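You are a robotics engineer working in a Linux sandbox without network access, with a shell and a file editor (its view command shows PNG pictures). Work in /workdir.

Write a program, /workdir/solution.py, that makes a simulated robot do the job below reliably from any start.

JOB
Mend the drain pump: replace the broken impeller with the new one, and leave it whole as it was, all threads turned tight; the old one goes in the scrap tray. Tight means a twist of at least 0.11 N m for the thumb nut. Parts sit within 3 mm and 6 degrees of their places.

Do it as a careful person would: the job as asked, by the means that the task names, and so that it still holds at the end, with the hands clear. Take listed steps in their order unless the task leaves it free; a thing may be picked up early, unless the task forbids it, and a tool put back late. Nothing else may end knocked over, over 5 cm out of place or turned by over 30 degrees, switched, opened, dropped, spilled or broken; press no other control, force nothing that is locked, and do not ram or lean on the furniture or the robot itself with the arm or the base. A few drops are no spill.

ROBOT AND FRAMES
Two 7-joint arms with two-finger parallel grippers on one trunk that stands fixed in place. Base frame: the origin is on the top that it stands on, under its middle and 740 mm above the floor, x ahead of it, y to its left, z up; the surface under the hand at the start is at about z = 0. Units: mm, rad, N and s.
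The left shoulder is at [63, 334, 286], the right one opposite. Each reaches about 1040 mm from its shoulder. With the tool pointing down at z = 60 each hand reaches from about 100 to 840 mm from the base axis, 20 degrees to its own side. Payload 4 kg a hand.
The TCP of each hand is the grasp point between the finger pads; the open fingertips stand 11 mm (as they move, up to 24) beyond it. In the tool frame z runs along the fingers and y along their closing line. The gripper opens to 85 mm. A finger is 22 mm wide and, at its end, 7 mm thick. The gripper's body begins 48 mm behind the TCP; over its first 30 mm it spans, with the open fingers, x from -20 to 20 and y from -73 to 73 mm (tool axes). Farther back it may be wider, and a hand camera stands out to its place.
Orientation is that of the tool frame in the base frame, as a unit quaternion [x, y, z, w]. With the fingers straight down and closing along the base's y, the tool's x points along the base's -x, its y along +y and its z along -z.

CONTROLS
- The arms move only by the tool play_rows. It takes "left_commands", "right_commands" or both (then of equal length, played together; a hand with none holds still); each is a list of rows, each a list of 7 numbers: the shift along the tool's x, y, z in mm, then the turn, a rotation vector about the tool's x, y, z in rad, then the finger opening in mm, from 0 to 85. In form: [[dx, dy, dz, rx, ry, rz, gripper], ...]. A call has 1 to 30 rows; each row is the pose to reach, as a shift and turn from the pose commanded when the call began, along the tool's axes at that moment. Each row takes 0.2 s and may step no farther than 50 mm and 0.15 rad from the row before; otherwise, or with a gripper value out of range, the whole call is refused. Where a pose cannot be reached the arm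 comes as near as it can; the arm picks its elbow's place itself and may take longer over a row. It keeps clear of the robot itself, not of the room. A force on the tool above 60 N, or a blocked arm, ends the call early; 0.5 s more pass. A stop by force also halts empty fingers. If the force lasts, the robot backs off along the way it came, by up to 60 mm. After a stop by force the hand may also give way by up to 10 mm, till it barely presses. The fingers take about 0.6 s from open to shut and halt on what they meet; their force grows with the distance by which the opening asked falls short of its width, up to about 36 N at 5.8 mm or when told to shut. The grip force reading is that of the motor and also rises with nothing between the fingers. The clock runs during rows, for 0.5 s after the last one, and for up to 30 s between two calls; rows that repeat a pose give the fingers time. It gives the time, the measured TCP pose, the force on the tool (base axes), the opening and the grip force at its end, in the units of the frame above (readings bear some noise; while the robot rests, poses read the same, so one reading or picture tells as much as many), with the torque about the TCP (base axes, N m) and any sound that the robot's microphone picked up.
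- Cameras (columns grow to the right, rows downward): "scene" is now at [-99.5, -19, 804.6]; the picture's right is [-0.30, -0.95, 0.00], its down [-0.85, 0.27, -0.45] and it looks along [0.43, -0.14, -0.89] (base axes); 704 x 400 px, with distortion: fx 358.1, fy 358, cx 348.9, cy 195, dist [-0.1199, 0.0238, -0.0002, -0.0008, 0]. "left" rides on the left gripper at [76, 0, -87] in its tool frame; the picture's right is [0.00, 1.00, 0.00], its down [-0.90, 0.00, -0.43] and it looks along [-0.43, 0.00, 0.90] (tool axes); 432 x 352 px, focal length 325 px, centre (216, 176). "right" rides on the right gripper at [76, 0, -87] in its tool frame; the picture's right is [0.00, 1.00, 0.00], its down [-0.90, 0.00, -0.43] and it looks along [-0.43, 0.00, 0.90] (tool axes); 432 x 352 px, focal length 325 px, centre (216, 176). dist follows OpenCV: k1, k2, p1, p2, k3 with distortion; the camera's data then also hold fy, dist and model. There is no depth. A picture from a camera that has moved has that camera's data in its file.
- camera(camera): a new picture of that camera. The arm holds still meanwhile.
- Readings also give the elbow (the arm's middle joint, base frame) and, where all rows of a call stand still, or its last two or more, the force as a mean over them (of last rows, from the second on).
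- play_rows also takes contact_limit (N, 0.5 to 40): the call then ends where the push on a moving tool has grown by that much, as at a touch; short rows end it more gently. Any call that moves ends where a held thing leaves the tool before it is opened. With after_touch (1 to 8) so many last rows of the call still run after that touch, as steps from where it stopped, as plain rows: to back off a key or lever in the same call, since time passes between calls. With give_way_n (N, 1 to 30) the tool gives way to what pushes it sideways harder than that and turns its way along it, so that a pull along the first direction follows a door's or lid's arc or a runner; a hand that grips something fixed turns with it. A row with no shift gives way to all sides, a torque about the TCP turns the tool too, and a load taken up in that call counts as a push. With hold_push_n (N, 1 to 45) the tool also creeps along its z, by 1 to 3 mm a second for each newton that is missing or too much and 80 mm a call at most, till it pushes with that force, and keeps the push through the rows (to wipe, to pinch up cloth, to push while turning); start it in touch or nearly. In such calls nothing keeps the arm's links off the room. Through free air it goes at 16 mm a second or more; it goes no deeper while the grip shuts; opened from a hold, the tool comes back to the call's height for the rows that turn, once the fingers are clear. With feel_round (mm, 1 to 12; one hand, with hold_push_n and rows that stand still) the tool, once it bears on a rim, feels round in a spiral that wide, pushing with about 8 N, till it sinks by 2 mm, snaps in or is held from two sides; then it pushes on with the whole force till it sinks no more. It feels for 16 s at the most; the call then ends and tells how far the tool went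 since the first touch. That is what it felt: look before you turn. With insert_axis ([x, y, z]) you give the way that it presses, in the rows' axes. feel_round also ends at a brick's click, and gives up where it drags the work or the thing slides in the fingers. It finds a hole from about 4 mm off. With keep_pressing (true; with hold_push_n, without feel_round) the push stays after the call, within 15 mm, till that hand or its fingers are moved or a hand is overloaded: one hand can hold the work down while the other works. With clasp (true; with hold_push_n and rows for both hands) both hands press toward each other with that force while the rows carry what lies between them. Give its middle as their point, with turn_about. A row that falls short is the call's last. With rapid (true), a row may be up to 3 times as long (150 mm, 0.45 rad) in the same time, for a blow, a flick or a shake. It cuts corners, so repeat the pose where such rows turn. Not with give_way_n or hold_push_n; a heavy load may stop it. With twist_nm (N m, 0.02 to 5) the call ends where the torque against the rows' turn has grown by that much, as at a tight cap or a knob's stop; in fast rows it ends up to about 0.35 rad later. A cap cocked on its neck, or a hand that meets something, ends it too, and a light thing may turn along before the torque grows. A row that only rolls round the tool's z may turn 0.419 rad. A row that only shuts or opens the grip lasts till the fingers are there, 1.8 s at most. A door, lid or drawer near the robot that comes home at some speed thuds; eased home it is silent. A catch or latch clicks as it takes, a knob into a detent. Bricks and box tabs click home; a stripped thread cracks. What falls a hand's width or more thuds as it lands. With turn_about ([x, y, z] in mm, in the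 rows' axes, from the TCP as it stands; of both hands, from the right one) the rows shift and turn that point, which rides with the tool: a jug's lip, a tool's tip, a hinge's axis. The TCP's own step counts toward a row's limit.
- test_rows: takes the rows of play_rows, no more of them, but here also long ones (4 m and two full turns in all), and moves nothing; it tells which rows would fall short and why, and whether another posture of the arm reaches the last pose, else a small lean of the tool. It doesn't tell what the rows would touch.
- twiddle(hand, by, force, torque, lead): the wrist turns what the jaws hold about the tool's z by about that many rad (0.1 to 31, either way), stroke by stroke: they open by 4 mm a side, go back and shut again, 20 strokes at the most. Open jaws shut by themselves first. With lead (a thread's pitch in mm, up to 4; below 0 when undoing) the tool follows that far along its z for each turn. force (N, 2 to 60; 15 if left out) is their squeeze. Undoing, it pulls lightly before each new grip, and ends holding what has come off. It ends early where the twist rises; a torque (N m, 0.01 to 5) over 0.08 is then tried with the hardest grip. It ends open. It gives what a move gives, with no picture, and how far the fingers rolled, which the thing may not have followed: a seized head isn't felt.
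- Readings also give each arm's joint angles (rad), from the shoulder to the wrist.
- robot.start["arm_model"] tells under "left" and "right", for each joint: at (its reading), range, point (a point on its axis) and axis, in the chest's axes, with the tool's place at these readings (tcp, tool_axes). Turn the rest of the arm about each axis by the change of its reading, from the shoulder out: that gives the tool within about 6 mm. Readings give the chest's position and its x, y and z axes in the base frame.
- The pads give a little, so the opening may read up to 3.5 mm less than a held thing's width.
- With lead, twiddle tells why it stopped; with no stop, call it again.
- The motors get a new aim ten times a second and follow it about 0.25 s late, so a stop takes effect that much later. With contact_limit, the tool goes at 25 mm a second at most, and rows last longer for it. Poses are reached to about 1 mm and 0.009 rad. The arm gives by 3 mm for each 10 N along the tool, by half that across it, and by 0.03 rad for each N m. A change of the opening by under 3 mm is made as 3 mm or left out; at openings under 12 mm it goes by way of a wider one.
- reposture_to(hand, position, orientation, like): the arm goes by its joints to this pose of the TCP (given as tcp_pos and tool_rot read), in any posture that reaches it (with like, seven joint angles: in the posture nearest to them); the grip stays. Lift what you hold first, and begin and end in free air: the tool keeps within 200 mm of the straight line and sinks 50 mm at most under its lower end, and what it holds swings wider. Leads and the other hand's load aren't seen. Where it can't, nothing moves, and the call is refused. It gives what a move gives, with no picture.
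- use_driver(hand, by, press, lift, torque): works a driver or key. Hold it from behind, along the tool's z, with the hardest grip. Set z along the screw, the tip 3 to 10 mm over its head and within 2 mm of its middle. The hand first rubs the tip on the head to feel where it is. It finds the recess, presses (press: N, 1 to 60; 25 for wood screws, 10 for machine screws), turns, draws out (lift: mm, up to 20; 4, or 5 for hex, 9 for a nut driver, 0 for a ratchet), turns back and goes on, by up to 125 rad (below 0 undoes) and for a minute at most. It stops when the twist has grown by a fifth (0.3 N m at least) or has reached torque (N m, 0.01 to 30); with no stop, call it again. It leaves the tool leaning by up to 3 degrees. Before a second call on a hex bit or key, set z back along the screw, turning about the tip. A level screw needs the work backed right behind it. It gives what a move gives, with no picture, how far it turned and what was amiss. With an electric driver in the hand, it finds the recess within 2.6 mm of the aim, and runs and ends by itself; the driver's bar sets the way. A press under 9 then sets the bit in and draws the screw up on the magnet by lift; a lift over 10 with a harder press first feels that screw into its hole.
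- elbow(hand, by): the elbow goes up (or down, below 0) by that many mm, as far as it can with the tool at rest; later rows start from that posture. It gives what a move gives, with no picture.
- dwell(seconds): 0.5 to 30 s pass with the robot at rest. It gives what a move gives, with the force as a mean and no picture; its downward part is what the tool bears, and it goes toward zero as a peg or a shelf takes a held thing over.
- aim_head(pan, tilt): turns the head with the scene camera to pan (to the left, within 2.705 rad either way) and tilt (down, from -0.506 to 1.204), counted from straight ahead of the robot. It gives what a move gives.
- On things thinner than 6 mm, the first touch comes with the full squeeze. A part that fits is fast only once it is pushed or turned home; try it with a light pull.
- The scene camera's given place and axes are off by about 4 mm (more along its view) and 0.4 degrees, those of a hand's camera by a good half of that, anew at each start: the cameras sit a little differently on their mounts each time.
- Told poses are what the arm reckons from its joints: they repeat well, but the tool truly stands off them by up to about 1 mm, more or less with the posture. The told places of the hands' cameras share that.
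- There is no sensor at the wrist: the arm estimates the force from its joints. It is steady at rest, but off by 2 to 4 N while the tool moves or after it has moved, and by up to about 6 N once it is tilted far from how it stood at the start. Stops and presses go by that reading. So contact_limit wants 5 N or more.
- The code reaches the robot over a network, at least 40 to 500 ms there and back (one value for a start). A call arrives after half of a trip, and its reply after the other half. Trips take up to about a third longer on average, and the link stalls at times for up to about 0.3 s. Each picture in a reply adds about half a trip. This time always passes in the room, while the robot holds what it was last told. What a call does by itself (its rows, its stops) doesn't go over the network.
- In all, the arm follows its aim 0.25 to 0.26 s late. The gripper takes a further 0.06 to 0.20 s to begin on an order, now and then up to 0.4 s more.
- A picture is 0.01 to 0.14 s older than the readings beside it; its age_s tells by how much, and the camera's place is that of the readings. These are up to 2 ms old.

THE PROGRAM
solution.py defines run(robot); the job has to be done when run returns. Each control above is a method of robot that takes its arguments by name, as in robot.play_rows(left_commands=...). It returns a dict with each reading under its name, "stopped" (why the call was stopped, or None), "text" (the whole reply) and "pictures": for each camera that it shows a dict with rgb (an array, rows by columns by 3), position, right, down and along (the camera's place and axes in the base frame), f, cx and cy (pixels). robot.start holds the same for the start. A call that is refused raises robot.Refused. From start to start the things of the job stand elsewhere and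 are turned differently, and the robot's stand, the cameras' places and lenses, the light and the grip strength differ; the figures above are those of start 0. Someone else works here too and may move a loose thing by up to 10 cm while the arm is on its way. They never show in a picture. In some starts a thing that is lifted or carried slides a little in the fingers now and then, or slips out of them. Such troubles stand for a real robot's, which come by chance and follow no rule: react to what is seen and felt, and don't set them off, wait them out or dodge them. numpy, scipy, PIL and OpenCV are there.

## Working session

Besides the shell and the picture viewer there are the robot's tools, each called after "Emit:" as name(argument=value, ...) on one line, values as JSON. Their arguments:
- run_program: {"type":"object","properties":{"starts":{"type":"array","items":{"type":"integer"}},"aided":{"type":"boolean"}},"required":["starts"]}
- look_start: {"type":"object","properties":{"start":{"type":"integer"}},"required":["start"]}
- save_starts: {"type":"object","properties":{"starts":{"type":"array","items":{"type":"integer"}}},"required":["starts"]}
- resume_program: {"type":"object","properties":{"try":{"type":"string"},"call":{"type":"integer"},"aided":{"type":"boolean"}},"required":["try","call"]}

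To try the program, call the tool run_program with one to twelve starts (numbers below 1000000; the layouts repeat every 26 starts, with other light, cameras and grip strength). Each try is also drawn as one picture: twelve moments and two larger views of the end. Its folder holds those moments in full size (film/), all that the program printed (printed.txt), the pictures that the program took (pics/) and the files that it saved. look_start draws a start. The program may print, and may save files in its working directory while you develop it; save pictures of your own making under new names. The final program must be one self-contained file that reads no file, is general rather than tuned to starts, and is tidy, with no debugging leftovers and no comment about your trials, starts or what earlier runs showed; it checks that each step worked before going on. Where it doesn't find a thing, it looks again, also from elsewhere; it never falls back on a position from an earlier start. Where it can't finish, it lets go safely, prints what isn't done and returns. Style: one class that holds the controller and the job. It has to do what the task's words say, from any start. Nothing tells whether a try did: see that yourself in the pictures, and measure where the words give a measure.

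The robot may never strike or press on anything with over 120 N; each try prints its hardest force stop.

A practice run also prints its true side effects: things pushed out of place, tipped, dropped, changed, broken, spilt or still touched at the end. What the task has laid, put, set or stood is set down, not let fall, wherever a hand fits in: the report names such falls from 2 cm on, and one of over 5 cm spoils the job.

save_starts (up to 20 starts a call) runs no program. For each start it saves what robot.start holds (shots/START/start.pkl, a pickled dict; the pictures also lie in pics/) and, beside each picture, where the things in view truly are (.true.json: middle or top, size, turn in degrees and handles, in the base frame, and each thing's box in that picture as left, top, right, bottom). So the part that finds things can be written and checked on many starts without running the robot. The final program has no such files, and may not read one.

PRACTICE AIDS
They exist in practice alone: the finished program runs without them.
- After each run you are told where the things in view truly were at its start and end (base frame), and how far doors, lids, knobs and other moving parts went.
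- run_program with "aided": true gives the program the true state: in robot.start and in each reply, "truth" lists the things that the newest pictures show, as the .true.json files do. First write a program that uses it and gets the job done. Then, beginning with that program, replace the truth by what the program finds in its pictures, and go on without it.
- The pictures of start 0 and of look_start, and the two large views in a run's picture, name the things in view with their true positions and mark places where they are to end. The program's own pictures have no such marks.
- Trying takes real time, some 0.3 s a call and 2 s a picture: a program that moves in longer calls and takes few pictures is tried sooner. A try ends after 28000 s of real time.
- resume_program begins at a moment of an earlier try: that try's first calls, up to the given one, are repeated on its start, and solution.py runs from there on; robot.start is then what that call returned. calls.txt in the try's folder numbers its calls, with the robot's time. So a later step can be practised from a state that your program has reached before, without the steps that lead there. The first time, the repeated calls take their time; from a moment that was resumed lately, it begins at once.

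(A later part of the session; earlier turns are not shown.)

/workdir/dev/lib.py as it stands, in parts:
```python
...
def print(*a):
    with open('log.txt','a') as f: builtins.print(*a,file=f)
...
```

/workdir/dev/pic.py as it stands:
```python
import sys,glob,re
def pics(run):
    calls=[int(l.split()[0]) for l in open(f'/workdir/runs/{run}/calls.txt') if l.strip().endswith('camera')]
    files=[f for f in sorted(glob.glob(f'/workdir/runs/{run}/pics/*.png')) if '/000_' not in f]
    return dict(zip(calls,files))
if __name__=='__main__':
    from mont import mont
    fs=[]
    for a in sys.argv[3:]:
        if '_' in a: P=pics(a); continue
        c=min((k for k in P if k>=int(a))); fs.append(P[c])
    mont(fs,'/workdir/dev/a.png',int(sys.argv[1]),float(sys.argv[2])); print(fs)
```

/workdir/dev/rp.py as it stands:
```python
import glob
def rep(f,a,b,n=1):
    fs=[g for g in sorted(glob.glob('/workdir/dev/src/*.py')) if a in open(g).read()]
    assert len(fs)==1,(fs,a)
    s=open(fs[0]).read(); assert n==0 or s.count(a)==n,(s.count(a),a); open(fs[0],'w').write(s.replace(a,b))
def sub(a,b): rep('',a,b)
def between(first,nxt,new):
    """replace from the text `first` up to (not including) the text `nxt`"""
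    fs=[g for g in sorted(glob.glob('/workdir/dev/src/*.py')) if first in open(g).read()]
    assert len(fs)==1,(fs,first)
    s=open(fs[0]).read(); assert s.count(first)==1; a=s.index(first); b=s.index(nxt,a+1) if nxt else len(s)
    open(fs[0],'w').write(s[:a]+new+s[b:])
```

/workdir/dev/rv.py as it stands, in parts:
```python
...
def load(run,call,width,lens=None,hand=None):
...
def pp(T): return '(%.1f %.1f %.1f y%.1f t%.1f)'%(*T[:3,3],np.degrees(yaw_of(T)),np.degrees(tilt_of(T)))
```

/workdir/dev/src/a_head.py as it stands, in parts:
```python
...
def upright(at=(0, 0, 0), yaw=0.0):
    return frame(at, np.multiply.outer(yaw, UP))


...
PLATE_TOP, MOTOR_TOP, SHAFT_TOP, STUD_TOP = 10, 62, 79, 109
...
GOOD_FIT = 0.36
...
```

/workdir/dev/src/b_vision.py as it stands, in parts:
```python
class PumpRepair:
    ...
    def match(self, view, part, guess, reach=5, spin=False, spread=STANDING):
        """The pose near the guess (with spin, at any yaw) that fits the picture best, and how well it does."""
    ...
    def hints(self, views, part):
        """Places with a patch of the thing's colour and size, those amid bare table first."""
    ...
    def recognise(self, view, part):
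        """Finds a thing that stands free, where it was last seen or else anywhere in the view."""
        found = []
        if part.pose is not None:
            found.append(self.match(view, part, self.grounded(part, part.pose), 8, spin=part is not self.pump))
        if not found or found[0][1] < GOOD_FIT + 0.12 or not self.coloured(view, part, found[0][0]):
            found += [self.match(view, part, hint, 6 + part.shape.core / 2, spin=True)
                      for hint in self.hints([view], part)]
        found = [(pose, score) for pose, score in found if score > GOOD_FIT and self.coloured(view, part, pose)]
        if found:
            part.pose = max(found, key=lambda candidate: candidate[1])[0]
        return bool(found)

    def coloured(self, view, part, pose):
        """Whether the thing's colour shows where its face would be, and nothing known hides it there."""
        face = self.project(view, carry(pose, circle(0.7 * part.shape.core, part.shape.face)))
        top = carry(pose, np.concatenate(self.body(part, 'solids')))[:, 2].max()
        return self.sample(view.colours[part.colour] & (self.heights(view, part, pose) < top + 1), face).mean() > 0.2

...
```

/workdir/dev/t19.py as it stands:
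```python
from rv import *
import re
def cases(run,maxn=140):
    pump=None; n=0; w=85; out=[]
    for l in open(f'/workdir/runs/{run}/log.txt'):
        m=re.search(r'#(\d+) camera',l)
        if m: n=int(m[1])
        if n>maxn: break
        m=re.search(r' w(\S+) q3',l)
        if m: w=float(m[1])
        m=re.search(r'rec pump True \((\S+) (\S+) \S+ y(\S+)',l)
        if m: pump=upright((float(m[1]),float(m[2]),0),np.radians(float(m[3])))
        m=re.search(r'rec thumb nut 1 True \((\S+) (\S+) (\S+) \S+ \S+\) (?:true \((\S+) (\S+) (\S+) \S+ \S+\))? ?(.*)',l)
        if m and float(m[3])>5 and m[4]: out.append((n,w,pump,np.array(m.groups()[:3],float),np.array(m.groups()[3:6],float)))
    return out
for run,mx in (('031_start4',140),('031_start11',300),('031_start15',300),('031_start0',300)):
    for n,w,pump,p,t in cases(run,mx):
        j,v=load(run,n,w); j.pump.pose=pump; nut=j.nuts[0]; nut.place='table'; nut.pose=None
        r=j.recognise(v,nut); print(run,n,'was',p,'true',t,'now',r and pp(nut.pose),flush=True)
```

```bash
cd /workdir/dev; cat src/f_handle.py src/g_pump.py src/h_job.py
```

```text
    # ------------------------------------------------------------------ taking and placing

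    @staticmethod
    def grasps(shape, on_pump):
        """Tool poses that hold a part, in its frame. Over the table the hand may lean, its fingertips just clear."""
        leans, gap = (LEANS[:1], 0) if on_pump else (LEANS, 1.2)
        pivots = np.multiply.outer(np.maximum(shape.tips, gap + 11 * abs(np.sin(leans))) + 6 * np.cos(leans), UP)
        tools = upright(pivots, shape.grips[:, None]) @ pitched(leans) @ DOWN
        return drawn_back(tools, np.interp(shape.width, *FINGERTIP) - 6).reshape(-1, 4, 4)

    def reach_for(self, part, hands):
        """Puts the open fingers round a part; tells whether that worked."""
        on_pump = part.place == 'pump'
        holder = self.pump if on_pump else part
        grasps = self.grasps(part.shape, on_pump)
        goals = self.pose_of(part) @ grasps
        costs = 0 if on_pump else self.shade(goals)
        if not on_pump and part.shape.period == TURN:
            there = self.room(self.main, self.pump.pose @ part.seat @ grasps, part.shape.opening, self.pump)
            costs += 20 * (there < 0) - there.clip(0, 20) / 2
        before = holder.pose
        goal = self.go_over(goals, STAND_OFF, part.shape.opening, holder, costs, hands)
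        if goal is None:
            self.find(holder)
            return False
        if not self.observe(holder):
            return False
        goal = holder.pose @ inv(before) @ goal
        change = inv(self.tool()) @ goal
        if norm(change[:2, 3]) > 8 or norm(rotvec(change)) > 0.25:
            return False
        self.move(drawn_back(goal, 28), goal, step=8, contact_limit=8)
        if norm((inv(self.tool()) @ goal)[:3, 3]) > 0.8:
            self.move(goal, contact_limit=8)
        if norm((inv(self.tool()) @ goal)[:3, 3]) > 2.5:
            self.release(part.shape.opening, STAND_OFF)
            return False
        return True

    def take(self, part):
        """Grips the part between the fingers; tells whether it is held."""
        hold = inv(self.tool()) @ self.pose_of(part)
        if not self.squeeze(part):
            self.release(part.shape.opening, STAND_OFF)
            return False
        hold[1, 3] = 0
        self.held, part.place, part.hold, part.pose, part.rise = part, 'hand', hold, None, 0
        return True

    def put(self, part, place):
        part.place, part.pose = place, None if place == 'pump' else self.standing(self.pose_of(part))
        self.release(part.shape.width + 6 if place == 'tray' else part.shape.opening, STAND_OFF)

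    @staticmethod
    def standing(pose):
        return upright(pose[:3, 3] * (1, 1, 0), np.arctan2(pose[1, 0], pose[0, 0]))

    def pick(self, part):
        """Lifts a part from the table, by the hand that is to use it if that can reach it."""
        taker = part.taker or self.main
        if part.pose is None:
            self.find(part)
        if self.reach_for(part, [taker, OTHER[taker]]) and self.take(part):
            self.move(drawn_back(self.tool(), STAND_OFF))

    def places(self, part, reserved):
        """Free poses for a part on the table, with costs: best near the pump, roomy and easy for the hands."""
        shape, pump = part.shape, self.pump.pose[:3, 3]
        free = np.minimum(CELL * cv2.distanceTransform(np.uint8(self.bare), cv2.DIST_L2, 5),
                          self.distances(GRID + UP, self.obstacles(self.hand) + reserved))
        spots = GRID[::5, ::5][((free > shape.core + 10) & (norm(GRID - pump, axis=2) < 700))[::5, ::5]]
        costs = 0.03 * norm(spots - pump, axis=1)
        grasps = [(part.taker or self.main, frame())]
        if grasps[0][0] != self.hand:
            grasps.append((self.hand, pitched(np.arcsin(part.hold[0, 2]))))
        for hand, lean in grasps:
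            tools = self.hanging(hand, spots + 25 * UP)
            ease = np.sort([self.room(hand, tools @ upright(yaw=roll) @ lean, shape.opening) for roll in ROLLS], 0)[-2]
            costs += 100 * (ease < 3) - 0.4 * ease.clip(None, 30)
        for share in 0.3, 0.5, 0.7, 0.9:
            between = self.hanging(self.main, pump + share * (spots - pump) + 200 * UP)
            costs += 20 * (self.room(self.main, between, shape.opening) < 0)
        poses = upright(spots[np.argsort(costs)[:600], None], YAWS).reshape(-1, 4, 4)
        cells = (carry(poses, np.concatenate(shape.solids)[::4]) - GRID[0, 0])[..., 1::-1] / CELL
        margins = self.sample(free, cells).min(1)
        costs = np.repeat(np.sort(costs)[:600], len(YAWS)) - 0.5 * margins.clip(None, 30)
        best = [index for index in np.argsort(costs) if margins[index] > 10][:3000]
        if not best:
            raise RuntimeError(f'there is no free place for the {part.name}')
        return poses[best], costs[best]

    def lay(self, part):
        """Sets the held part down on bare table, keeping the best places for larger parts that are yet to come."""
        shape, reserved = part.shape, []
        for thing in self.chamber, self.cover:
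            if thing.place == self.old.place == 'pump':
                best = self.places(thing, reserved)[0][0]
                reserved += [(centre, half, radius + 8) for centre, half, radius in placed(best, *thing.shape.blocks)]
        poses, costs = self.places(part, reserved)
        goal = self.go_over(poses @ inv(part.hold), STAND_OFF, shape.opening, costs=costs)
        if goal is None:
            raise RuntimeError(f'there is no free place for the {part.name}')
        view = self.look()
        self.check_hold(view)
        pose = goal @ part.hold
        goal = raised(goal, shape.radius * np.sin(tilt_of(pose)) - pose[2, 3])
        if self.looks_bare(view, pose):
            if self.lower(goal, (5, 7)) < 5:
                self.put(part, 'table')
            else:
                self.bare &= norm(GRID - pose[:3, 3], axis=2) > shape.core
                self.move(drawn_back(goal, STAND_OFF))

    def discard(self, part):
        """Sets the held part down in the scrap tray, or lays it out for the other hand if that is too far."""
        if self.tray.pose is None:
            self.find(self.tray)
            return
        before, span = self.tray.pose, part.shape.width + 16
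        tilts = frame(np.multiply.outer(part.shape.radius * abs(np.sin(LEANS)), UP), np.outer(LEANS, part.hold[1, :3]))
        goals = (before @ upright(TRAY.floor * UP, YAWS[:, None]) @ tilts @ inv(part.hold)).reshape(-1, 4, 4)
        goal = self.go_over(goals, 2 * STAND_OFF, span)
        if goal is None:
            part.taker = OTHER[self.hand]
            self.lay(part)
        elif self.observe(self.tray) and apart(before, self.tray.pose) < 8:
            goal = self.tray.pose @ inv(before) @ goal
            if self.room(self.hand, goal[None], span)[0] > -1 and norm(rotvec(inv(self.tool()) @ goal)) < 0.3:
                self.move(drawn_back(goal, STAND_OFF))
                if self.lower(goal, (5, 7)) < 8:
                    self.put(part, 'tray')
                    if not self.lies_in_tray(self.look(), part):
                        self.find(part)
                else:
                    self.move(drawn_back(goal, STAND_OFF))

    def recover(self):
        """Finds out where a part that left the fingers has come to lie."""
        part, pose = self.held, self.pose_of(self.held)
        print(f'The {part.name} slipped from the fingers.')
        part.place, part.pose = 'table', self.standing(pose)
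        self.release(part.shape.opening, STAND_OFF)
        if apart(pose, self.pump.pose @ part.seat) < 15:
            self.inspect(part)
        else:
            self.find(part)

    # ------------------------------------------------------------------ work on the pump

    def inspect(self, part):
        """Looks from above how far a part stands over its seat in the pump; if it is not there, searches for it."""
        part.place, part.pose, part.rise = 'pump', None, 0
        for _ in range(3):
            goals = upright(self.pose_of(part)[:3, 3] * (1, 1, 0) + 180 * UP, YAWS) @ DOWN
            near = self.hand == self.main and norm(self.tool()[:3, 3] - goals[0, :3, 3]) < 45
            there = near or self.go_over(goals, 0, part.shape.opening, hands=[self.main]) is not None
            if there and (view := self.observe(self.pump)):
                break
        else:
            raise RuntimeError(f'the {part.name} cannot be checked')
        rise = self.rise_of(view, part)
        if rise is None:
            part.place, part.pose = 'table', self.standing(self.pose_of(part))
            self.find(part)
        elif rise > 2.5:
            part.rise = rise

    def shift_pump(self, goal):
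        """Drags the pump to a pose nearby, holding it by the inlet's tube."""
        for _ in range(4):
            if not 2 < np.hypot(apart(goal, self.pump.pose), 50 * yaw_of(inv(goal) @ self.pump.pose)) < 40:
                return
            if self.reach_for(self.cover, [self.main]):
                before = self.tool()
                if self.squeeze(self.cover):
                    self.move(goal @ inv(self.pump.pose) @ before, step=2, contact_limit=15)
                self.pump.pose = self.standing(self.tool() @ inv(before) @ self.pump.pose)
                self.release(COVER.opening, STAND_OFF)
                self.observe(self.pump)

    def make_room(self):
        """Moves the pump a little if a nut stands too near an arm's column for the hand to turn there."""
        shifts = np.array([(x, y, 0) for x, y in product(range(-32, 33, 4), repeat=2) if np.hypot(x, y) < 33])
        poses = frame(shifts) @ self.pump.pose
        nuts = carry(poses, np.c_[STUDS, [0] * 3])[..., :2]
        space = norm(nuts - SHOULDER[OTHER[self.main]][:2], axis=2).min(1)
        rim = carry(poses, np.linspace(PLATE[[0, 1, 3, 2]], PLATE[[1, 3, 2, 0]], 8).reshape(-1, 3))
        free = self.distances(rim, self.obstacles(self.main, self.pump)).min(1)
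        steps = norm(shifts, axis=1)
        if space[steps.argmin()] < 127:
            costs = steps + 5 * (137 - space).clip(0) + 0.5 * (40 - free).clip(0) + 20 * (8 - free).clip(0)
            self.shift_pump(poses[costs.argmin()])

    def roll(self, angle, opening, sink=0.0):
        """Sets the fingers, then rolls and sinks the tool slowly till it rests; tells whether it got there."""
        goal = self.tool() @ upright(yaw=angle)
        shares = np.r_[np.linspace(0, 1, int(abs(angle) / 0.19) + 2), 1]
        stopped = self.send([[0, 0, share * sink, 0, 0, share * angle, opening] for share in shares])
        return not stopped and norm(rotvec(inv(self.tool()) @ goal)) < 0.15

    def spin(self, nut, height):
        """Runs the nut between the open fingers along its thread by a height; tells whether each stroke took it."""
        angle, opening = -TURN * height / PITCH, NUT.opening - 3
        back, forth = self.free_rolls()[::int(np.sign(angle))]
        if abs(forth - back) < 0.3:
            raise RuntimeError(f'there is no room to turn the {nut.name}')
        strokes = int(np.ceil(angle / (forth - back)))
        for stroke in range(strokes):
            if not self.roll(-angle / strokes if stroke else back, opening):
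                return False
            self.raise_elbow()
            if stroke % 4 == 1 and self.recognise(self.look(), self.pump) and apart(self.tool(), self.pose_of(nut)) > 5:
                return False
            if not self.roll(angle / strokes, SHUT, -height / strokes) or abs(self.width() - NUT.width) > 3:
                return False
        return self.roll(-angle / strokes / 2, opening)

    def wiggle(self, angle, sink, swings):
        """Twists the held impeller to and fro on its shaft while the hand sinks or rises."""
        turns = angle * np.sin(np.linspace(0, TURN, 13)[1:])
        for _ in range(0, swings, 2):
            if self.send([[0, 0, sink * (k + 1) / 6 / swings, 0, 0, turn, SHUT] for k, turn in enumerate(turns)]):
                return

    def remove(self, part):
        """Takes a part off the pump."""
        if not self.reach_for(part, [self.main]):
            return
        if part.shape is NUT:
            if not self.spin(part, max(THREAD_START - self.pose_of(part)[2, 3], 0) + 1.3):
                self.put(part, 'pump')
                self.inspect(part)
                return
            part.rise = max(part.rise, THREAD_START - part.seat[2, 3])
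            self.recognise(self.look(), self.pump)
        seated, before = self.tool(), self.pump.pose
        if not self.take(part):
            self.inspect(part)
            return
        clear = raised(seated, max(STUD_TOP + 8 - self.pose_of(part)[2, 3], 8))
        if part.shape is IMPELLER:
            self.wiggle(0.55, part.seat[2, 3] - SHAFT_TOP - 3, 12)
        for push in 7, 9:
            if not self.move(clear, step=4, contact_limit=push):
                break
        risen = self.tool()[2, 3] > clear[2, 3] - 3
        if risen and self.recognise(self.look(), self.pump) and apart(before, self.pump.pose) < 6:
            self.move(raised(self.tool(), 22))
        else:
            self.lower(seated, (8,))
            self.put(part, 'pump')
            self.inspect(part)

    def enter(self, part, seat):
        """Lowers the held part onto its studs or shaft; tells whether they went into it."""
        def over(height):
            return raised(self.pump.pose @ seat @ inv(part.hold), height - seat[2, 3])

        entry = part.shape.entry
        for _ in range(4):
            self.move(over(entry + 8), step=8, contact_limit=8)
            view = self.look()
            self.check_hold(view)
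            if not self.recognise(view, self.pump) or apart(over(entry), self.tool()) > 6 or tilt_of(part.hold) > 0.06:
                break
            self.move(over(entry + 5), over(entry + 2), step=3)
            self.lower(over(seat[2, 3]), (6,))
            if self.pose_of(part)[2, 3] < entry - 2.5:
                return True
        self.move(raised(self.tool(), HOVER - self.pose_of(part)[2, 3]))
        return False

    def install(self, part):
        """Puts the held part on the pump and brings it home; lays it down for a new grip if that does not work."""
        shape, goal = part.shape, None
        rest = THREAD_START if shape is NUT else part.seat[2, 3]
        seats = upright((*part.seat[:2, 3], rest), np.arange(0, TURN - 0.01, shape.period) if shape.period else YAWS)
        goals = self.pump.pose @ seats @ inv(part.hold)
        if self.hand == self.main and tilt_of(part.hold) < 0.06:
            costs = 0.05 * apart(goals @ CAMERA, self.pump.pose)
            goal = self.go_over(goals, HOVER - rest, shape.opening, self.pump, costs)
        if goal is None:
            self.lay(part)
            return
        seat, before = seats[abs(goals - goal).sum((1, 2)).argmin()], self.pump.pose
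        if not self.observe(self.pump) or apart(before, self.pump.pose) > 10 or tilt_of(part.hold) > 0.06:
            return
        if not self.enter(part, seat):
            self.lay(part)
            return

        def gap():
            return self.pose_of(part)[2, 3] - rest

        if shape is NUT:
            self.held, part.place, part.rise = None, 'pump', 0
            self.spin(part, part.seat[2, 3] - rest + 0.3)
        else:
            for push in 8, 10, 12:
                if gap() > 1.2:
                    self.move(raised(self.tool(), 2))
                    self.lower(raised(self.tool(), -gap()), (push,))
        if shape is IMPELLER:
            if gap() > 1.2:
                self.wiggle(0.3, gap() + 2, 2 * int(gap() / 3 + 1))
            self.lower(raised(self.tool(), -gap()), (16,))
        self.put(part, 'pump')

    def tighten(self, nut):
        """Turns a nut until the torque is reached; gives how far it went, or infinity if it did not get tight."""
        if not any(self.reach_for(nut, [self.main]) for _ in range(5)):
            raise RuntimeError(f'the {nut.name} cannot be gripped')
        turned, stopped = 0, ''
        while turned < 3 * TURN and not stopped:
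            back, forth = self.free_rolls()
            self.roll(max(back, min(forth - 2, 0)), NUT.opening - 3)
            self.reading = self.robot.twiddle(hand=self.hand, by=max(min(forth - back, 1.2), 0.1), force=20,
                                              torque=TIGHT, lead=PITCH)
            turned, stopped = turned + max(abs(self.reading['fingers rolled']), 0.1), self.reading['stopped'] or ''
            self.raise_elbow()
        self.release(NUT.opening, STAND_OFF)
        return turned if 'torque' in stopped else np.inf

    # ------------------------------------------------------------------ the job

    def transfer(self, part, destination):
        """Gets a part to the table, the tray or the pump, one checked step at a time."""
        deliver = dict(table=self.lay, tray=self.discard, pump=self.install)[destination]
        deadline = self.reading['time'] + PATIENCE
        for _ in range(24):
            astray = part.pose is not None and part.pose[2, 3] > PLATE_TOP / 2
            if part.place == destination and not astray:
                return
            if self.reading['time'] > deadline:
                break
            try:
                dict(pump=self.remove, table=self.pick, hand=deliver)[part.place](part)
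            except InterruptedError:
                self.recover()
        raise RuntimeError(f'the {part.name} did not get to the {destination}')

    def refit(self, part):
        """Puts a part into the pump, and again if it is not seen to sit on its seat."""
        for _ in range(4):
            self.transfer(part, 'pump')
            self.inspect(part)
            if part.place == 'pump' and not part.rise:
                return
            if part.shape is not NUT or part.rise > 7.5:
                self.transfer(part, 'table')
            elif part.place == 'pump' and self.reach_for(part, [self.main]):
                self.spin(part, 1 - part.rise)
                self.put(part, 'pump')
        raise RuntimeError(f'the {part.name} does not go onto its seat')

    def tighten_nuts(self):
        """Tightens the nuts in turn until all three, one after the other, were found tight."""
        tight = 0
        for nut in 4 * self.nuts[::-1]:
            turned = self.tighten(nut)
            tight = tight + 1 if turned < 0.8 else int(turned < np.inf)
            if tight == len(self.nuts):
                return
        raise RuntimeError('the thumb nuts do not get tight')

    def withdraw(self):
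        """Sets down what is still held and lifts the hand clear."""
        if self.held:
            try:
                self.transfer(self.held, 'table')
            except RuntimeError:
                if self.held:
                    self.lower(raised(self.tool(), -self.pose_of(self.held)[2, 3]), (6,))
                    self.release(OPEN, STAND_OFF)
        if self.hand:
            self.move(raised(self.tool(), max(0, 220 - self.tool()[2, 3])), contact_limit=15)

    def run(self):
        steps = [('surveying the table', self.get_ready), ('making room to turn the nuts', self.make_room)]
        steps += [(f'taking off the {part.name}', self.transfer, part, 'table')
                  for part in (*self.nuts, self.cover, self.chamber)]
        steps += [('putting the broken impeller in the scrap tray', self.transfer, self.old, 'tray')]
        steps += [(f'fitting the {part.name}', self.refit, part) for part in (self.new, self.chamber, self.cover)]
        steps += [('making room to turn the nuts', self.make_room)]
        steps += [(f'fitting the {nut.name}', self.refit, nut) for nut in self.nuts[::-1]]
        steps += [('tightening the thumb nuts', self.tighten_nuts)]
        steps += [('moving the pump back to its place', lambda: self.shift_pump(self.home))]
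        for done, (_, action, *arguments) in enumerate(steps):
            try:
                action(*arguments)
            except (RuntimeError, self.robot.Refused) as trouble:
                print(f'Stopped: {trouble}. Not done:', '; '.join(step[0] for step in steps[done:]) + '.')
                break
        else:
            print('The pump is mended.')
        self.withdraw()


def run(robot):
    PumpRepair(robot).run()
```

```bash
cd /workdir/dev; cat rv.py; cat mk.sh build.sh lg.sh; cd /workdir; grep -n "rec \|camera\|DROP\|drop" runs/031_start4/log.txt | sed -n 1,120p | cut -c1-200
```

```text
"""replay pictures of a run offline"""
from tv import *
from pic import pics
def load(run,call,width,lens=None,hand=None):
    P=pics(run); f=P[min(k for k in P if k>=call)]; d=json.load(open(f[:-4]+'.json')); d['rgb']=cv2.imread(f)[...,::-1]
    cam=f[:-4].split('_')[-1]
    st=pickle.load(open('/workdir/shots/0/start.pkl','rb')); j=PumpRepair(Record(start=dict(st))); j.hand=j.main=cam
    txt=open(f'/workdir/runs/{run}/log.txt').read(); m=re.search(r'lens \[(.*?)\] \[(.*?)\]',txt)
    if m and cam!='scene': j.lens[cam]=frame(np.array(m.group(1).split(),float),np.array(m.group(2).split(),float)/1000)
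    j.reading[cam+'_gripper_width']=width
    v=j.develop(d,cam)
    if cam!='scene': j.reading[cam+'_tcp_pos']=v.tool[:3,3]; j.reading[cam+'_tool_rot']=Rotation.from_matrix(v.tool[:3,:3]).as_quat()
    return j,v
def pp(T): return '(%.1f %.1f %.1f y%.1f t%.1f)'%(*T[:3,3],np.degrees(yaw_of(T)),np.degrees(tilt_of(T)))
#!/bin/bash
export OMP_NUM_THREADS=1 OPENBLAS_NUM_THREADS=1; cd /workdir/dev
echo "$@" | tr ' ' '\n' | timeout 570 xargs -P2 -n2 python mock.py 2>&1 | grep -v "is mended" | sed -E 's/calibrate //; s/remove:1 lay:1 remove:2 lay:2 remove:3 lay:3 remove:cove lay:cove remove:cham lay:cham remove:impe/../; s/pick:cham install:cham pick:cove install:cove pick:3 install:3 pick:2 install:2 pick:1 install:1/../; s/Not done.*//; s/:impe//g' | cut -c1-400
#!/bin/bash
cd /workdir; cat dev/src/[a-h]_*.py > solution.py; [ "$1" = dev ] && cat dev/tail.py >> solution.py; python -m py_compile solution.py && wc -l solution.py
#!/bin/bash
# usage: lg.sh run_start [from_call to_call] ; env Q=1 hides calls
sed -E 's/q3,7 //; s/ +/ /g; s/the force on the tool changed by as much as was asked/FORCE/; s/stopped in row ([0-9]+) \((left|right) hand\): /r\1 /; s/; the.*//; s/ -?0.0 (y[-0-9.]+) t0.0\)/ \1)/g; s/ t0\.[0-9]\)/)/g; s/ real [0-9]+//; s/ play [lr] / /; s/\[ /[/; s/ Mz[-0-9.]+//; s/ -?[0-9]\.[0-9] -?[0-9]\.[0-9] *$//; s/thumb //g; s/ True / /' runs/$1/log.txt | awk -v a=${2:-0} -v b=${3:-9999} '{ if (match($0,/^ #[0-9]+/)) n=substr($0,3,RLENGTH-2)+0; if (n>=a && n<=b) print }' | grep -v -E "camera (left|right|scene)|go_over = \(|reach_for = *$|take = *$|looks_bare = *$" | if [ -n "$Q" ]; then grep -v -E "^ #[0-9]+ t[0-9]+ (n|repo)[^S]*$"; else cat; fi | cut -c1-${W:-190}
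2:     rec pump True (181.6 239.4 0.0 y-44.6 t0.0)  0.58 0.13
14:      #11 camera scene
15:      #13 camera scene
16:      #15 camera scene
17:      #17 camera scene
24:      #24 camera right
25:     rec pump True (182.7 241.0 -0.0 y-45.0 t0.0) true (184.0 240.0 0.0 y-45.0 t0.0) 0.76
28:      #27 camera right
29:     rec pump True (186.1 241.1 -0.0 y-45.0 t0.0) true (184.0 240.0 0.0 y-45.0 t0.0) 0.76
33:      #31 camera right
34:     rec pump True (184.2 237.9 -0.0 y-45.1 t0.0) true (184.0 240.0 0.0 y-45.0 t0.0) 0.75
38:      #35 camera right
39:     rec pump True (182.8 240.8 -0.0 y-45.0 t0.0) true (184.0 240.0 0.0 y-45.0 t0.0) 0.75
45:      #38 camera right
46:     rec pump True (184.6 239.9 0.0 y-45.0 t0.0) true (184.0 240.0 0.0 y-45.0 t0.0) 0.75
54:      #45 camera right
55:     rec pump True (184.5 239.9 0.0 y-45.0 t0.0) true (184.0 240.0 0.0 y-45.0 t0.0) 0.69
64:      #54 camera right
65:     rec pump True (184.9 239.8 0.0 y-44.7 t0.0) true (185.0 240.0 0.0 y-45.0 t0.0) 0.65
74:      #63 camera right
75:     rec pump True (185.2 239.6 0.0 y-44.8 t0.0) true (185.0 240.0 0.0 y-45.0 t0.0) 0.63
81:      #68 camera right
82:     rec pump True (185.4 239.7 0.0 y-44.7 t0.0) true (185.0 240.0 0.0 y-45.0 t0.0) 0.73
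86:      #71 camera right
87:     rec pump True (185.4 239.6 0.0 y-44.6 t0.0) true (185.0 240.0 0.0 y-45.0 t0.0) 0.74
92:      #75 camera right
102:      #80 camera right
103:     rec thumb nut 1 True (135.4 109.7 -0.0 y-44.4 t0.0) true (135.0 110.0 0.0 y76.0 t0.0) 0.58
111:DROP 0 r 56 a 68 (237.3 261.7 62.0 y-44.6 t0.0)
118:      #90 camera right
120:     rec thumb nut 1 True (233.1 263.1 62.0 y-104.7 t0.0) true (232.0 264.0 62.0 y12.0 t0.0) 0.59
124:      #93 camera right
125:     rec thumb nut 1 True (233.0 263.2 62.0 y-104.4 t0.0) true (232.0 264.0 62.0 y12.0 t0.0) 0.63
134:      #99 camera right
145:      #104 camera right
146:     rec thumb nut 1 True (136.2 110.0 0.0 y-104.8 t0.0) true (135.0 110.0 0.0 y12.0 t0.0) 0.56
155:DROP 1 r 82 a 303 (169.4 158.9 10.0 y-44.6 t0.0)
162:      #115 camera right
164:     rec thumb nut 1 False (170.3 159.1 0.0 y-75.8 t0.0) true (109.0 194.0 -5.0 y1.0 t0.0) 0.19 0.28 0.02 0.04 0.02 0.04
165:      #117 camera scene
166:      #119 camera scene
167:      #121 camera scene
168:      #123 camera scene
171:      #127 camera right
173:     rec thumb nut 1 False (170.3 159.1 0.0 y-75.8 t0.0) true (109.0 194.0 -5.0 y1.0 t0.0) 0.12 0.00 0.00 0.16 0.00
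177:      #131 camera right
179:     rec thumb nut 1 True (139.9 221.8 62.0 y-0.1 t0.0) true (138.0 223.0 96.0 y-45.0 t0.0) 0.12 0.39 0.39
183:      #134 camera right
184:     rec thumb nut 1 True (139.5 221.7 62.0 y-0.2 t0.0) true (138.0 223.0 96.0 y-45.0 t0.0) 0.45 0.33 0.16 0.00
205:      #152 camera right
212:      #156 camera right
218:      #159 camera right
239:      #173 camera right
241:     rec thumb nut 1 True (129.4 247.0 62.0 y0.0 t0.0) true (154.0 271.0 96.0 y105.0 t0.0) 0.11 0.01 0.22 0.20 0.22 0.38 0.31 0.00
246:      #176 camera right
248:     rec thumb nut 1 True (128.9 256.8 62.0 y-0.0 t0.0) true (154.0 271.0 96.0 y105.0 t0.0) 0.37 -0.00 0.03 0.13 0.17 0.35 0.17
254:      #179 camera right
256:     rec thumb nut 1 False (128.9 256.8 62.0 y-0.0 t0.0) true (154.0 271.0 96.0 y105.0 t0.0) 0.35 0.00 0.24 0.00 0.18 0.35 0.32
257:      #181 camera scene
258:      #183 camera scene
259:      #185 camera scene
260:      #187 camera scene
264:      #192 camera right
266:     rec thumb nut 1 True (105.8 182.5 -0.0 y0.2 t0.0) true (106.0 183.0 0.0 y-2.0 t0.0) 0.14 0.42 0.35 0.00
271:      #195 camera right
272:     rec thumb nut 1 True (105.6 182.2 -0.0 y0.0 t0.0) true (106.0 183.0 0.0 y-2.0 t0.0) 0.46 0.46
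282:      #202 camera right
293:      #207 camera right
294:     rec thumb nut 1 True (313.8 261.3 -0.0 y-105.0 t0.0) true (313.0 260.0 -2.0 y-117.0 t0.0) 0.46 0.44
303:DROP 2 r 52 a 318 (188.1 187.7 62.0 y-44.6 t0.0)
310:      #218 camera right
312:     rec thumb nut 1 True (52.6 111.9 -0.0 y0.0 t0.0) true (52.0 113.0 0.0 y172.0 t0.0) 0.06 0.57 0.24 0.26 0.38
318:      #222 camera right
319:     rec thumb nut 1 True (52.5 112.5 0.0 y0.3 t0.0) true (52.0 113.0 0.0 y172.0 t0.0) 0.57
332:      #232 camera right
334:     rec thumb nut 1 False (188.5 102.0 0.0 y-30.3 t0.0) true (154.0 271.0 96.0 y105.0 t0.0) 0.03
335:      #234 camera scene
336:      #236 camera scene
337:      #238 camera scene
338:      #240 camera scene
341:      #244 camera right
343:     rec thumb nut 1 True (226.2 278.7 62.0 y-0.1 t0.0) true (242.0 293.0 96.0 y100.0 t0.0) 0.03 0.37 0.05 0.24
347:      #247 camera right
348:     rec thumb nut 1 False (226.2 278.7 62.0 y-0.1 t0.0) true (242.0 293.0 96.0 y100.0 t0.0) 0.20 0.23 0.16 0.21 0.00 0.23
352:      #250 camera right
354:     rec thumb nut 1 True (124.5 268.4 62.0 y0.1 t0.0) true (154.0 271.0 96.0 y105.0 t0.0) 0.20 0.22 0.40 0.29 0.02
365:      #257 camera right
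367:     rec thumb nut 1 False (124.5 268.4 62.0 y0.1 t0.0) true (154.0 271.0 96.0 y105.0 t0.0) 0.00 0.26 0.13 0.26 0.21 0.17
368:      #259 camera scene
369:      #261 camera scene
370:      #263 camera scene
371:      #265 camera scene
374:      #269 camera right
376:     rec thumb nut 1 True (224.1 282.6 62.0 y0.1 t0.0) true (242.0 293.0 96.0 y100.0 t0.0) 0.00 0.15 0.33 0.42 0.22
381:      #272 camera right
382:     rec thumb nut 1 False (224.1 282.6 62.0 y0.1 t0.0) true (242.0 293.0 96.0 y100.0 t0.0) 0.30 0.24 0.17 0.24 0.20
386:      #275 camera right
388:     rec thumb nut 1 True (232.0 286.5 62.0 y0.2 t0.0) true (242.0 293.0 96.0 y100.0 t0.0) 0.44 0.18 0.37 0.14 0.41
393:      #278 camera right
394:     rec thumb nut 1 False (232.0 286.5 62.0 y0.2 t0.0) true (242.0 293.0 96.0 y100.0 t0.0) 0.20 0.26 0.14 0.18 0.27 0.21 0.26
398:      #281 camera right
400:     rec thumb nut 1 True (125.4 259.6 62.0 y0.1 t0.0) true (154.0 271.0 96.0 y105.0 t0.0) 0.18 0.19 0.04 0.39 0.39
406:      #284 camera right
408:     rec thumb nut 1 False (125.4 259.6 62.0 y0.1 t0.0) true (154.0 271.0 96.0 y105.0 t0.0) 0.00 0.24 0.14 0.23 0.23 0.18
409:      #286 camera scene
410:      #288 camera scene
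411:      #290 camera scene
412:      #292 camera scene
415:      #296 camera right
417:     rec thumb nut 1 True (224.2 282.8 62.0 y-0.0 t0.0) true (242.0 293.0 96.0 y100.0 t0.0) 0.00 0.10 0.30 0.39 0.23
422:      #299 camera right
423:     rec thumb nut 1 False (224.2 282.8 62.0 y-0.0 t0.0) true (242.0 293.0 96.0 y100.0 t0.0) 0.26 0.24 0.13 0.25 0.00
427:      #302 camera right
429:     rec thumb nut 1 True (124.9 267.9 62.0 y0.2 t0.0) true (154.0 271.0 96.0 y105.0 t0.0) 0.35 0.20 0.39 0.00 0.30
435:      #305 camera right
437:     rec thumb nut 1 False (124.9 267.9 62.0 y0.2 t0.0) true (154.0 271.0 96.0 y105.0 t0.0) 0.00 0.22 0.14 0.25 0.22 0.20
438:      #307 camera scene
439:      #309 camera scene
440:      #311 camera scene
441:      #313 camera scene
```

```bash
cd /workdir/dev; cat > t20.py <<'E'
from rv import *
run='031_start4'
for n,w,pump,p in ((90,31,upright((185.4,239.6,0),np.radians(-44.6)),(233,263,62)),(93,31,upright((185.4,239.6,0),np.radians(-44.6)),(233,263,62)),(134,31,upright((185.4,239.6,0),np.radians(-44.6)),(139.5,221.7,62))):
    j,v=load(run,n,w); j.pump.pose=pump; nut=j.nuts[0]; nut.place='table'; nut.pose=None
    print(n,'tool',pp(v.tool))
    for h in j.hints([v],nut)+[upright(p)]:
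        pose,s=j.match(v,nut,h,11,spin=True); print('  ',pp(h),pp(pose),round(s,2),j.coloured(v,nut,pose))
    cv2.imwrite(f'/tmp/v{n}.png',v.image[...,::-1])
E
time python t20.py; sed -n 111,126p /workdir/runs/031_start4/log.txt | cut -c1-220; sed -n 174,186p /workdir/runs/031_start4/log.txt | cut -c1-220; cat pic.py; ls /workdir/runs/031_start4/pics | head -40
```

```text
DROP 0 r 56 a 68 (237.3 261.7 62.0 y-44.6 t0.0)
      #86 t242 play r n6  (236.7 262.3 171.1 y-89.7 t0.2) F [-0.9 -0.9  0.0] Mz0.02 w29.7 q3,7 -0.2 0.2 E185,-37,561  
> recover   t242 real 711
      #87 t244 play r n6  (236.7 262.0 226.8 y-89.6 t0.2) F [-0.1 -0.8  0.2] Mz0.08 w29.7 q3,7 -0.2 0.2 E180,-45,571  
 > find thumb nut 1  t244 real 715
      #89 t246 play r n6  (236.3 262.6 200.8 y-120.1 t0.2) F [0.1 0.0 0.0] Mz-0.05 w84.9 q3,7 -0.1 -0.3 E168,-38,570  
     go_over = (237.0 261.5 200.0 y-120.0 t0.0) 
      #90 camera right
     lies_in_tray = False 
     rec thumb nut 1 True (233.1 263.1 62.0 y-104.7 t0.0) true (232.0 264.0 62.0 y12.0 t0.0) 0.59
> pick thumb nut 1  t246 real 719
      #92 t250 play r n11  (233.2 263.5 145.1 y-180.0 t0.0) F [-1.7 -1.4 -0.9] Mz0.07 w31.5 q3,7 0.1 -1.2 E142,-19,557  
     go_over = (233.1 263.1 90.3 y-179.7 t0.0) 
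      #93 camera right
     rec thumb nut 1 True (233.0 263.2 62.0 y-104.4 t0.0) true (232.0 264.0 62.0 y12.0 t0.0) 0.63
      #94 t253 play r n8 cl8 (233.3 263.5 89.5 y-179.5 t0.1) F [ 0.1 -1.6  0.7] Mz0.05 w31.5 q3,7 0.1 -1.2 E146,-4,538  
      #129 t306 play r n20  (139.4 93.1 201.1 y-119.0 t0.4) F [-1.1 -0.7 -0.2] Mz-0.08 w85.2 q3,7 -0.2 -0.4 E116,-175,672  
      #130 t311 play r n20  (101.0 191.7 199.2 y-0.1 t0.3) F [-1.2 -2.2 -0.4] Mz0.01 w85.2 q3,7 -0.6 1.3 E178,-93,613  
     go_over = (102.0 191.0 200.0 y-0.0 t0.0) 
      #131 camera right
     lies_in_tray = False 
     rec thumb nut 1 True (139.9 221.8 62.0 y-0.1 t0.0) true (138.0 223.0 96.0 y-45.0 t0.0) 0.12 0.39 0.39
> pick thumb nut 1  t311 real 861
      #133 t313 play r n3  (139.0 223.1 145.0 y-0.2 t0.2) F [-0.5 -0.7  1.2] Mz0.04 w31.2 q3,7 -0.6 1.4 E200,-60,576  
     go_over = (139.9 221.8 90.3 y-0.1 t0.0) 
      #134 camera right
     rec thumb nut 1 True (139.5 221.7 62.0 y-0.2 t0.0) true (138.0 223.0 96.0 y-45.0 t0.0) 0.45 0.33 0.16 0.00
      #135 t316 play r n8 cl8 (139.1 222.3 90.2 y-0.2 t0.5) F [-0.4 -0.4  0.8] Mz0.30 w31.2 q3,7 -0.6 1.3 E204,-43,558  
      #136 t317 play r n1 cl8 (138.5 222.8 90.3 y-0.2 t0.1) F [0.3 0.7 0.7] Mz0.23 w31.2 q3,7 -0.6 1.3 E205,-42,556  
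import sys,glob,re
def pics(run):
    calls=[int(l.split()[0]) for l in open(f'/workdir/runs/{run}/calls.txt') if l.strip().endswith('camera')]
    files=[f for f in sorted(glob.glob(f'/workdir/runs/{run}/pics/*.png')) if '/000_' not in f]
    return dict(zip(calls,files))
if __name__=='__main__':
    from mont import mont
    fs=[]
    for a in sys.argv[3:]:
        if '_' in a: P=pics(a); continue
        c=min((k for k in P if k>=int(a))); fs.append(P[c])
    mont(fs,'/workdir/dev/a.png',int(sys.argv[1]),float(sys.argv[2])); print(fs)
000_left.json
000_left.png
000_right.json
000_right.png
000_scene.json
000_scene.png
016_scene.json
016_scene.png
018_scene.json
018_scene.png
020_scene.json
020_scene.png
022_scene.json
022_scene.png
031_right.json
031_right.png
035_right.json
035_right.png
040_right.json
040_right.png
046_right.json
046_right.png
049_right.json
049_right.png
059_right.json
059_right.png
073_right.json
073_right.png
086_right.json
086_right.png
093_right.json
093_right.png
096_right.json
096_right.png
10000_right.json
10000_right.png
10011_right.json
10011_right.png
10013_scene.json
10013_scene.pngTraceback (most recent call last):
  File "/workdir/dev/t20.py", line 5, in <module>
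    print(n,'tool',pp(v.tool))
                      ^^^^^^
AttributeError: 'types.SimpleNamespace' object has no attribute 'tool'

real	0m0.606s
user	0m0.698s
sys	0m0.070s
```

```bash
cd /workdir/dev; sed -i "s|sorted(glob.glob(f'/workdir/runs/{run}/pics/\*.png'))|sorted(glob.glob(f'/workdir/runs/{run}/pics/*.png'),key=lambda f:int(f.split('/')[-1].split('_')[0]))|" pic.py; time python t20.py; sed -i "s/('031_start4',140),('031_start11',300),('031_start15',300),('031_start0',300)/('031_start4',320),/" t19.py; time timeout 200 python t19.py
```

```text
90 tool (236.7 262.0 199.5 y-120.1 t0.3)
   (63.0 158.0 0.0 y-0.0 t0.0) (48.5 143.5 0.0 y-0.0 t0.0) 0.0 False
   (81.0 179.0 0.0 y-0.0 t0.0) (67.2 165.2 0.0 y-0.0 t0.0) 0.0 False
   (234.0 263.0 62.0 y-0.0 t0.0) (233.1 263.0 62.0 y-0.1 t0.0) 0.6 True
   (186.0 281.0 62.0 y-0.0 t0.0) (175.8 267.7 62.0 y-0.0 t0.0) -0.06 False
   (369.0 74.0 0.0 y-0.0 t0.0) (373.0 70.0 -0.0 y0.0 t0.0) 0.41 True
   (204.0 41.0 0.0 y-0.0 t0.0) (188.9 25.9 0.0 y-0.0 t0.0) 0.0 False
   (324.0 -7.0 0.0 y-0.0 t0.0) (307.7 -23.3 0.0 y-0.0 t0.0) 0.0 False
   (141.0 -22.0 0.0 y-0.0 t0.0) (142.8 -30.2 -0.0 y-0.1 t0.0) 0.15 True
   (233.0 263.0 62.0 y-0.0 t0.0) (233.1 263.0 62.0 y-0.1 t0.0) 0.6 True
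93 tool (233.4 263.1 145.4 y180.0 t0.0)
   (234.0 263.0 62.0 y-0.0 t0.0) (232.9 263.1 62.0 y0.0 t0.0) 0.62 True
   (114.0 293.0 0.0 y-0.0 t0.0) (101.0 280.0 0.0 y-0.0 t0.0) 0.0 False
   (171.0 287.0 62.0 y-0.0 t0.0) (168.3 297.6 62.0 y-0.0 t0.0) 0.0 False
   (233.0 263.0 62.0 y-0.0 t0.0) (232.9 263.2 62.0 y0.2 t0.0) 0.63 True
134 tool (140.1 222.0 145.2 y-0.3 t0.5)
   (108.0 194.0 0.0 y-0.0 t0.0) (110.7 195.3 -0.0 y-0.0 t0.0) 0.34 True
   (159.0 218.0 62.0 y-0.0 t0.0) (146.0 203.9 62.0 y-0.0 t0.0) 0.15 False
   (240.0 50.0 0.0 y-0.0 t0.0) (245.4 45.9 -0.0 y0.0 t0.0) 0.31 True
   (276.0 332.0 0.0 y-0.0 t0.0) (261.9 317.9 0.0 y-0.0 t0.0) 0.0 False
   (139.5 221.7 62.0 y-0.0 t0.0) (139.6 221.8 62.0 y-0.2 t0.0) 0.45 False
031_start4 90 was [233.1 263.1  62. ] true [232. 264.  62.] now (233.1 263.0 62.0 y-0.1 t0.0)
031_start4 93 was [233.  263.2  62. ] true [232. 264.  62.] now (232.9 263.1 62.0 y0.0 t0.0)
031_start4 131 was [139.9 221.8  62. ] true [138. 223.  96.] now (108.6 193.7 0.0 y-0.3 t0.0)
031_start4 134 was [139.5 221.7  62. ] true [138. 223.  96.] now False
031_start4 173 was [129.4 247.   62. ] true [154. 271.  96.] now (233.5 273.6 62.0 y0.1 t0.0)
031_start4 176 was [128.9 256.8  62. ] true [154. 271.  96.] now (128.9 256.7 62.0 y-0.1 t0.0)
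031_start4 244 was [226.2 278.7  62. ] true [242. 293.  96.] now (388.9 235.3 0.0 y-0.0 t0.0)
031_start4 250 was [124.5 268.4  62. ] true [154. 271.  96.] now (124.5 268.6 62.0 y0.1 t0.0)
031_start4 269 was [224.1 282.6  62. ] true [242. 293.  96.] now (224.1 282.6 62.0 y0.1 t0.0)
031_start4 275 was [232.  286.5  62. ] true [242. 293.  96.] now (231.0 286.8 62.0 y-0.1 t0.0)
031_start4 281 was [125.4 259.6  62. ] true [154. 271.  96.] now (228.9 285.9 62.0 y-0.0 t0.0)
031_start4 296 was [224.2 282.8  62. ] true [242. 293.  96.] now (224.3 282.8 62.0 y0.0 t0.0)
031_start4 302 was [124.9 267.9  62. ] true [154. 271.  96.] now (124.8 267.9 62.0 y0.2 t0.0)
031_start4 317 was [224.4 282.5  62. ] true [242. 293.  96.] now (224.4 282.4 62.0 y0.0 t0.0)[ WARN:0@0.819] global loadsave.cpp:1063 imwrite_ Unsupported depth image for selected encoder is fallbacked to CV_8U.

real	0m1.755s
user	0m2.263s
sys	0m0.218s

real	0m5.109s
user	0m6.872s
sys	0m0.527s
```

```bash
cd /workdir; python - <<'E'
import re,glob,numpy as np
T=[];F=[]
for f in glob.glob('runs/031_start*/log.txt'):
    for l in open(f):
        m=re.search(r'rec thumb nut 1 True \((\S+) (\S+) (\S+) \S+ \S+\) true \((\S+) (\S+) (\S+) \S+ \S+\) (.*)',l)
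        if m and float(m[3])>5:
            p=np.array(m.groups()[:3],float);t=np.array(m.groups()[3:6],float)
            s=max(map(float,m[7].split()))
            (T if np.linalg.norm(p-t)<5 else F).append((s,float(m[3])))
print(sorted(T)); print(np.percentile([s for s,_ in F],[5,50,90,95,99,100]),len(F))
E
```

```text
[(0.37, 10.0), (0.37, 62.0), (0.37, 62.0), (0.38, 62.0), (0.38, 62.0), (0.39, 62.0), (0.39, 62.0), (0.4, 10.0), (0.4, 62.0), (0.41, 62.0), (0.43, 62.0), (0.48, 62.0), (0.48, 62.0), (0.49, 62.0), (0.51, 10.0), (0.51, 10.0), (0.51, 10.0), (0.51, 10.0), (0.51, 62.0), (0.52, 10.0), (0.52, 62.0), (0.52, 62.0), (0.52, 62.0), (0.53, 10.0), (0.53, 62.0), (0.53, 62.0), (0.53, 62.0), (0.53, 62.0), (0.53, 62.0), (0.53, 62.0), (0.55, 10.0), (0.55, 10.0), (0.55, 62.0), (0.55, 62.0), (0.56, 10.0), (0.56, 10.0), (0.56, 10.0), (0.56, 62.0), (0.57, 10.0), (0.57, 10.0), (0.57, 62.0), (0.58, 62.0), (0.58, 62.0), (0.58, 62.0), (0.59, 62.0), (0.59, 62.0), (0.6, 62.0), (0.6, 62.0), (0.61, 62.0), (0.61, 62.0), (0.62, 62.0), (0.63, 62.0), (0.64, 62.0), (0.65, 62.0)]
[0.37 0.4  0.42 0.42 0.44 0.46] 1821
```

```bash
cd /workdir/dev; python - <<'E'
from rp import *
sub("""        found = [(pose, score) for pose, score in found if score > GOOD_FIT and self.coloured(view, part, pose)]
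""","""        found = [(pose, score) for pose, score in found
                 if score > GOOD_FIT + 0.1 * (pose[2, 3] > PLATE_TOP / 2) and self.coloured(view, part, pose)]
""")
E
./build.sh; awk 'length>120' src/*.py; time ./mk.sh 0 4,,1 13,6 7,3,7 11 3,2,4
```

```text
1299 solution.py
0 OK sim 1425 real 57 calls 352 pics 84 minroom 41 lean 0  arcs [254, 254, 132] [] 
    use:left shift_pump:[ 0. 28.] .. discard pick pick install .. shift_pump:[ -0. -28.]
13 OK sim 1443 real 63 calls 364 pics 86 minroom 99 lean 22  arcs [254, 123, 254] ['1074 MOVED thumb nut 1 [ 204.89 -144.95]'] 
    use:left .. discard discard pick pick install lay pick install pick:cham install:cham pick:cove install:cove pick:3 install:3 pick:2 install:2 pick:1 pick:1 pick:1 install:1 shift_pump:[-0.  0.]
The inlet cover slipped from the fingers.
4 OK sim 1446 real 61 calls 360 pics 82 minroom 24 lean 0 ('right', array([315., 260.,  28.]), 787) arcs [254, 188, 127] ['620 SLIP inlet cover'] 
    use:right remove:1 lay:1 remove:2 lay:2 remove:3 lay:3 remove:cove lay:cove recover find:cove remove:cham lay:cham remove discard discard pick install .. shift_pump:[-0. -0.]
The inlet cover slipped from the fingers.
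7 OK sim 1405 real 62 calls 340 pics 82 minroom 43 lean 22  arcs [254, 254, 254] ['644 MOVED new impeller [-43.46  89.23]', '760 SLIP inlet cover'] 
    use:left .. discard discard pick pick pick use:right install lay pick use:left install pick:cham install:cham pick:cove recover find:cove pick:cove install:cove pick:3 install:3 pick:2 install:2 pick:1 install:1 shift_pump:[ 0. -0.]
11 OK sim 1426 real 66 calls 357 pics 83 minroom 32 lean 0  arcs [254, 124, 254] [] 
    use:right .. discard discard pick pick install .. shift_pump:[ 0. -0.]
The new impeller slipped from the fingers.
3 OK sim 1398 real 61 calls 335 pics 82 minroom 45 lean 29  arcs [254, 254, 254] ['682 SLIP new impeller'] 
    use:left .. discard discard discard pick pick recover find pick install lay pick install .. shift_pump:[ 0. -0.]
real	4m6.900s
user	6m5.920s
sys	0m3.772s
```

```bash
cd /workdir; cp -r dev/src dev/src_032; cp solution.py dev/solution_032.py; md5sum solution.py; tail -5 solution.py
```

```text
6d16d457e159e1969c543cb60c9e0187  solution.py
        self.withdraw()


def run(robot):
    PumpRepair(robot).run()
```

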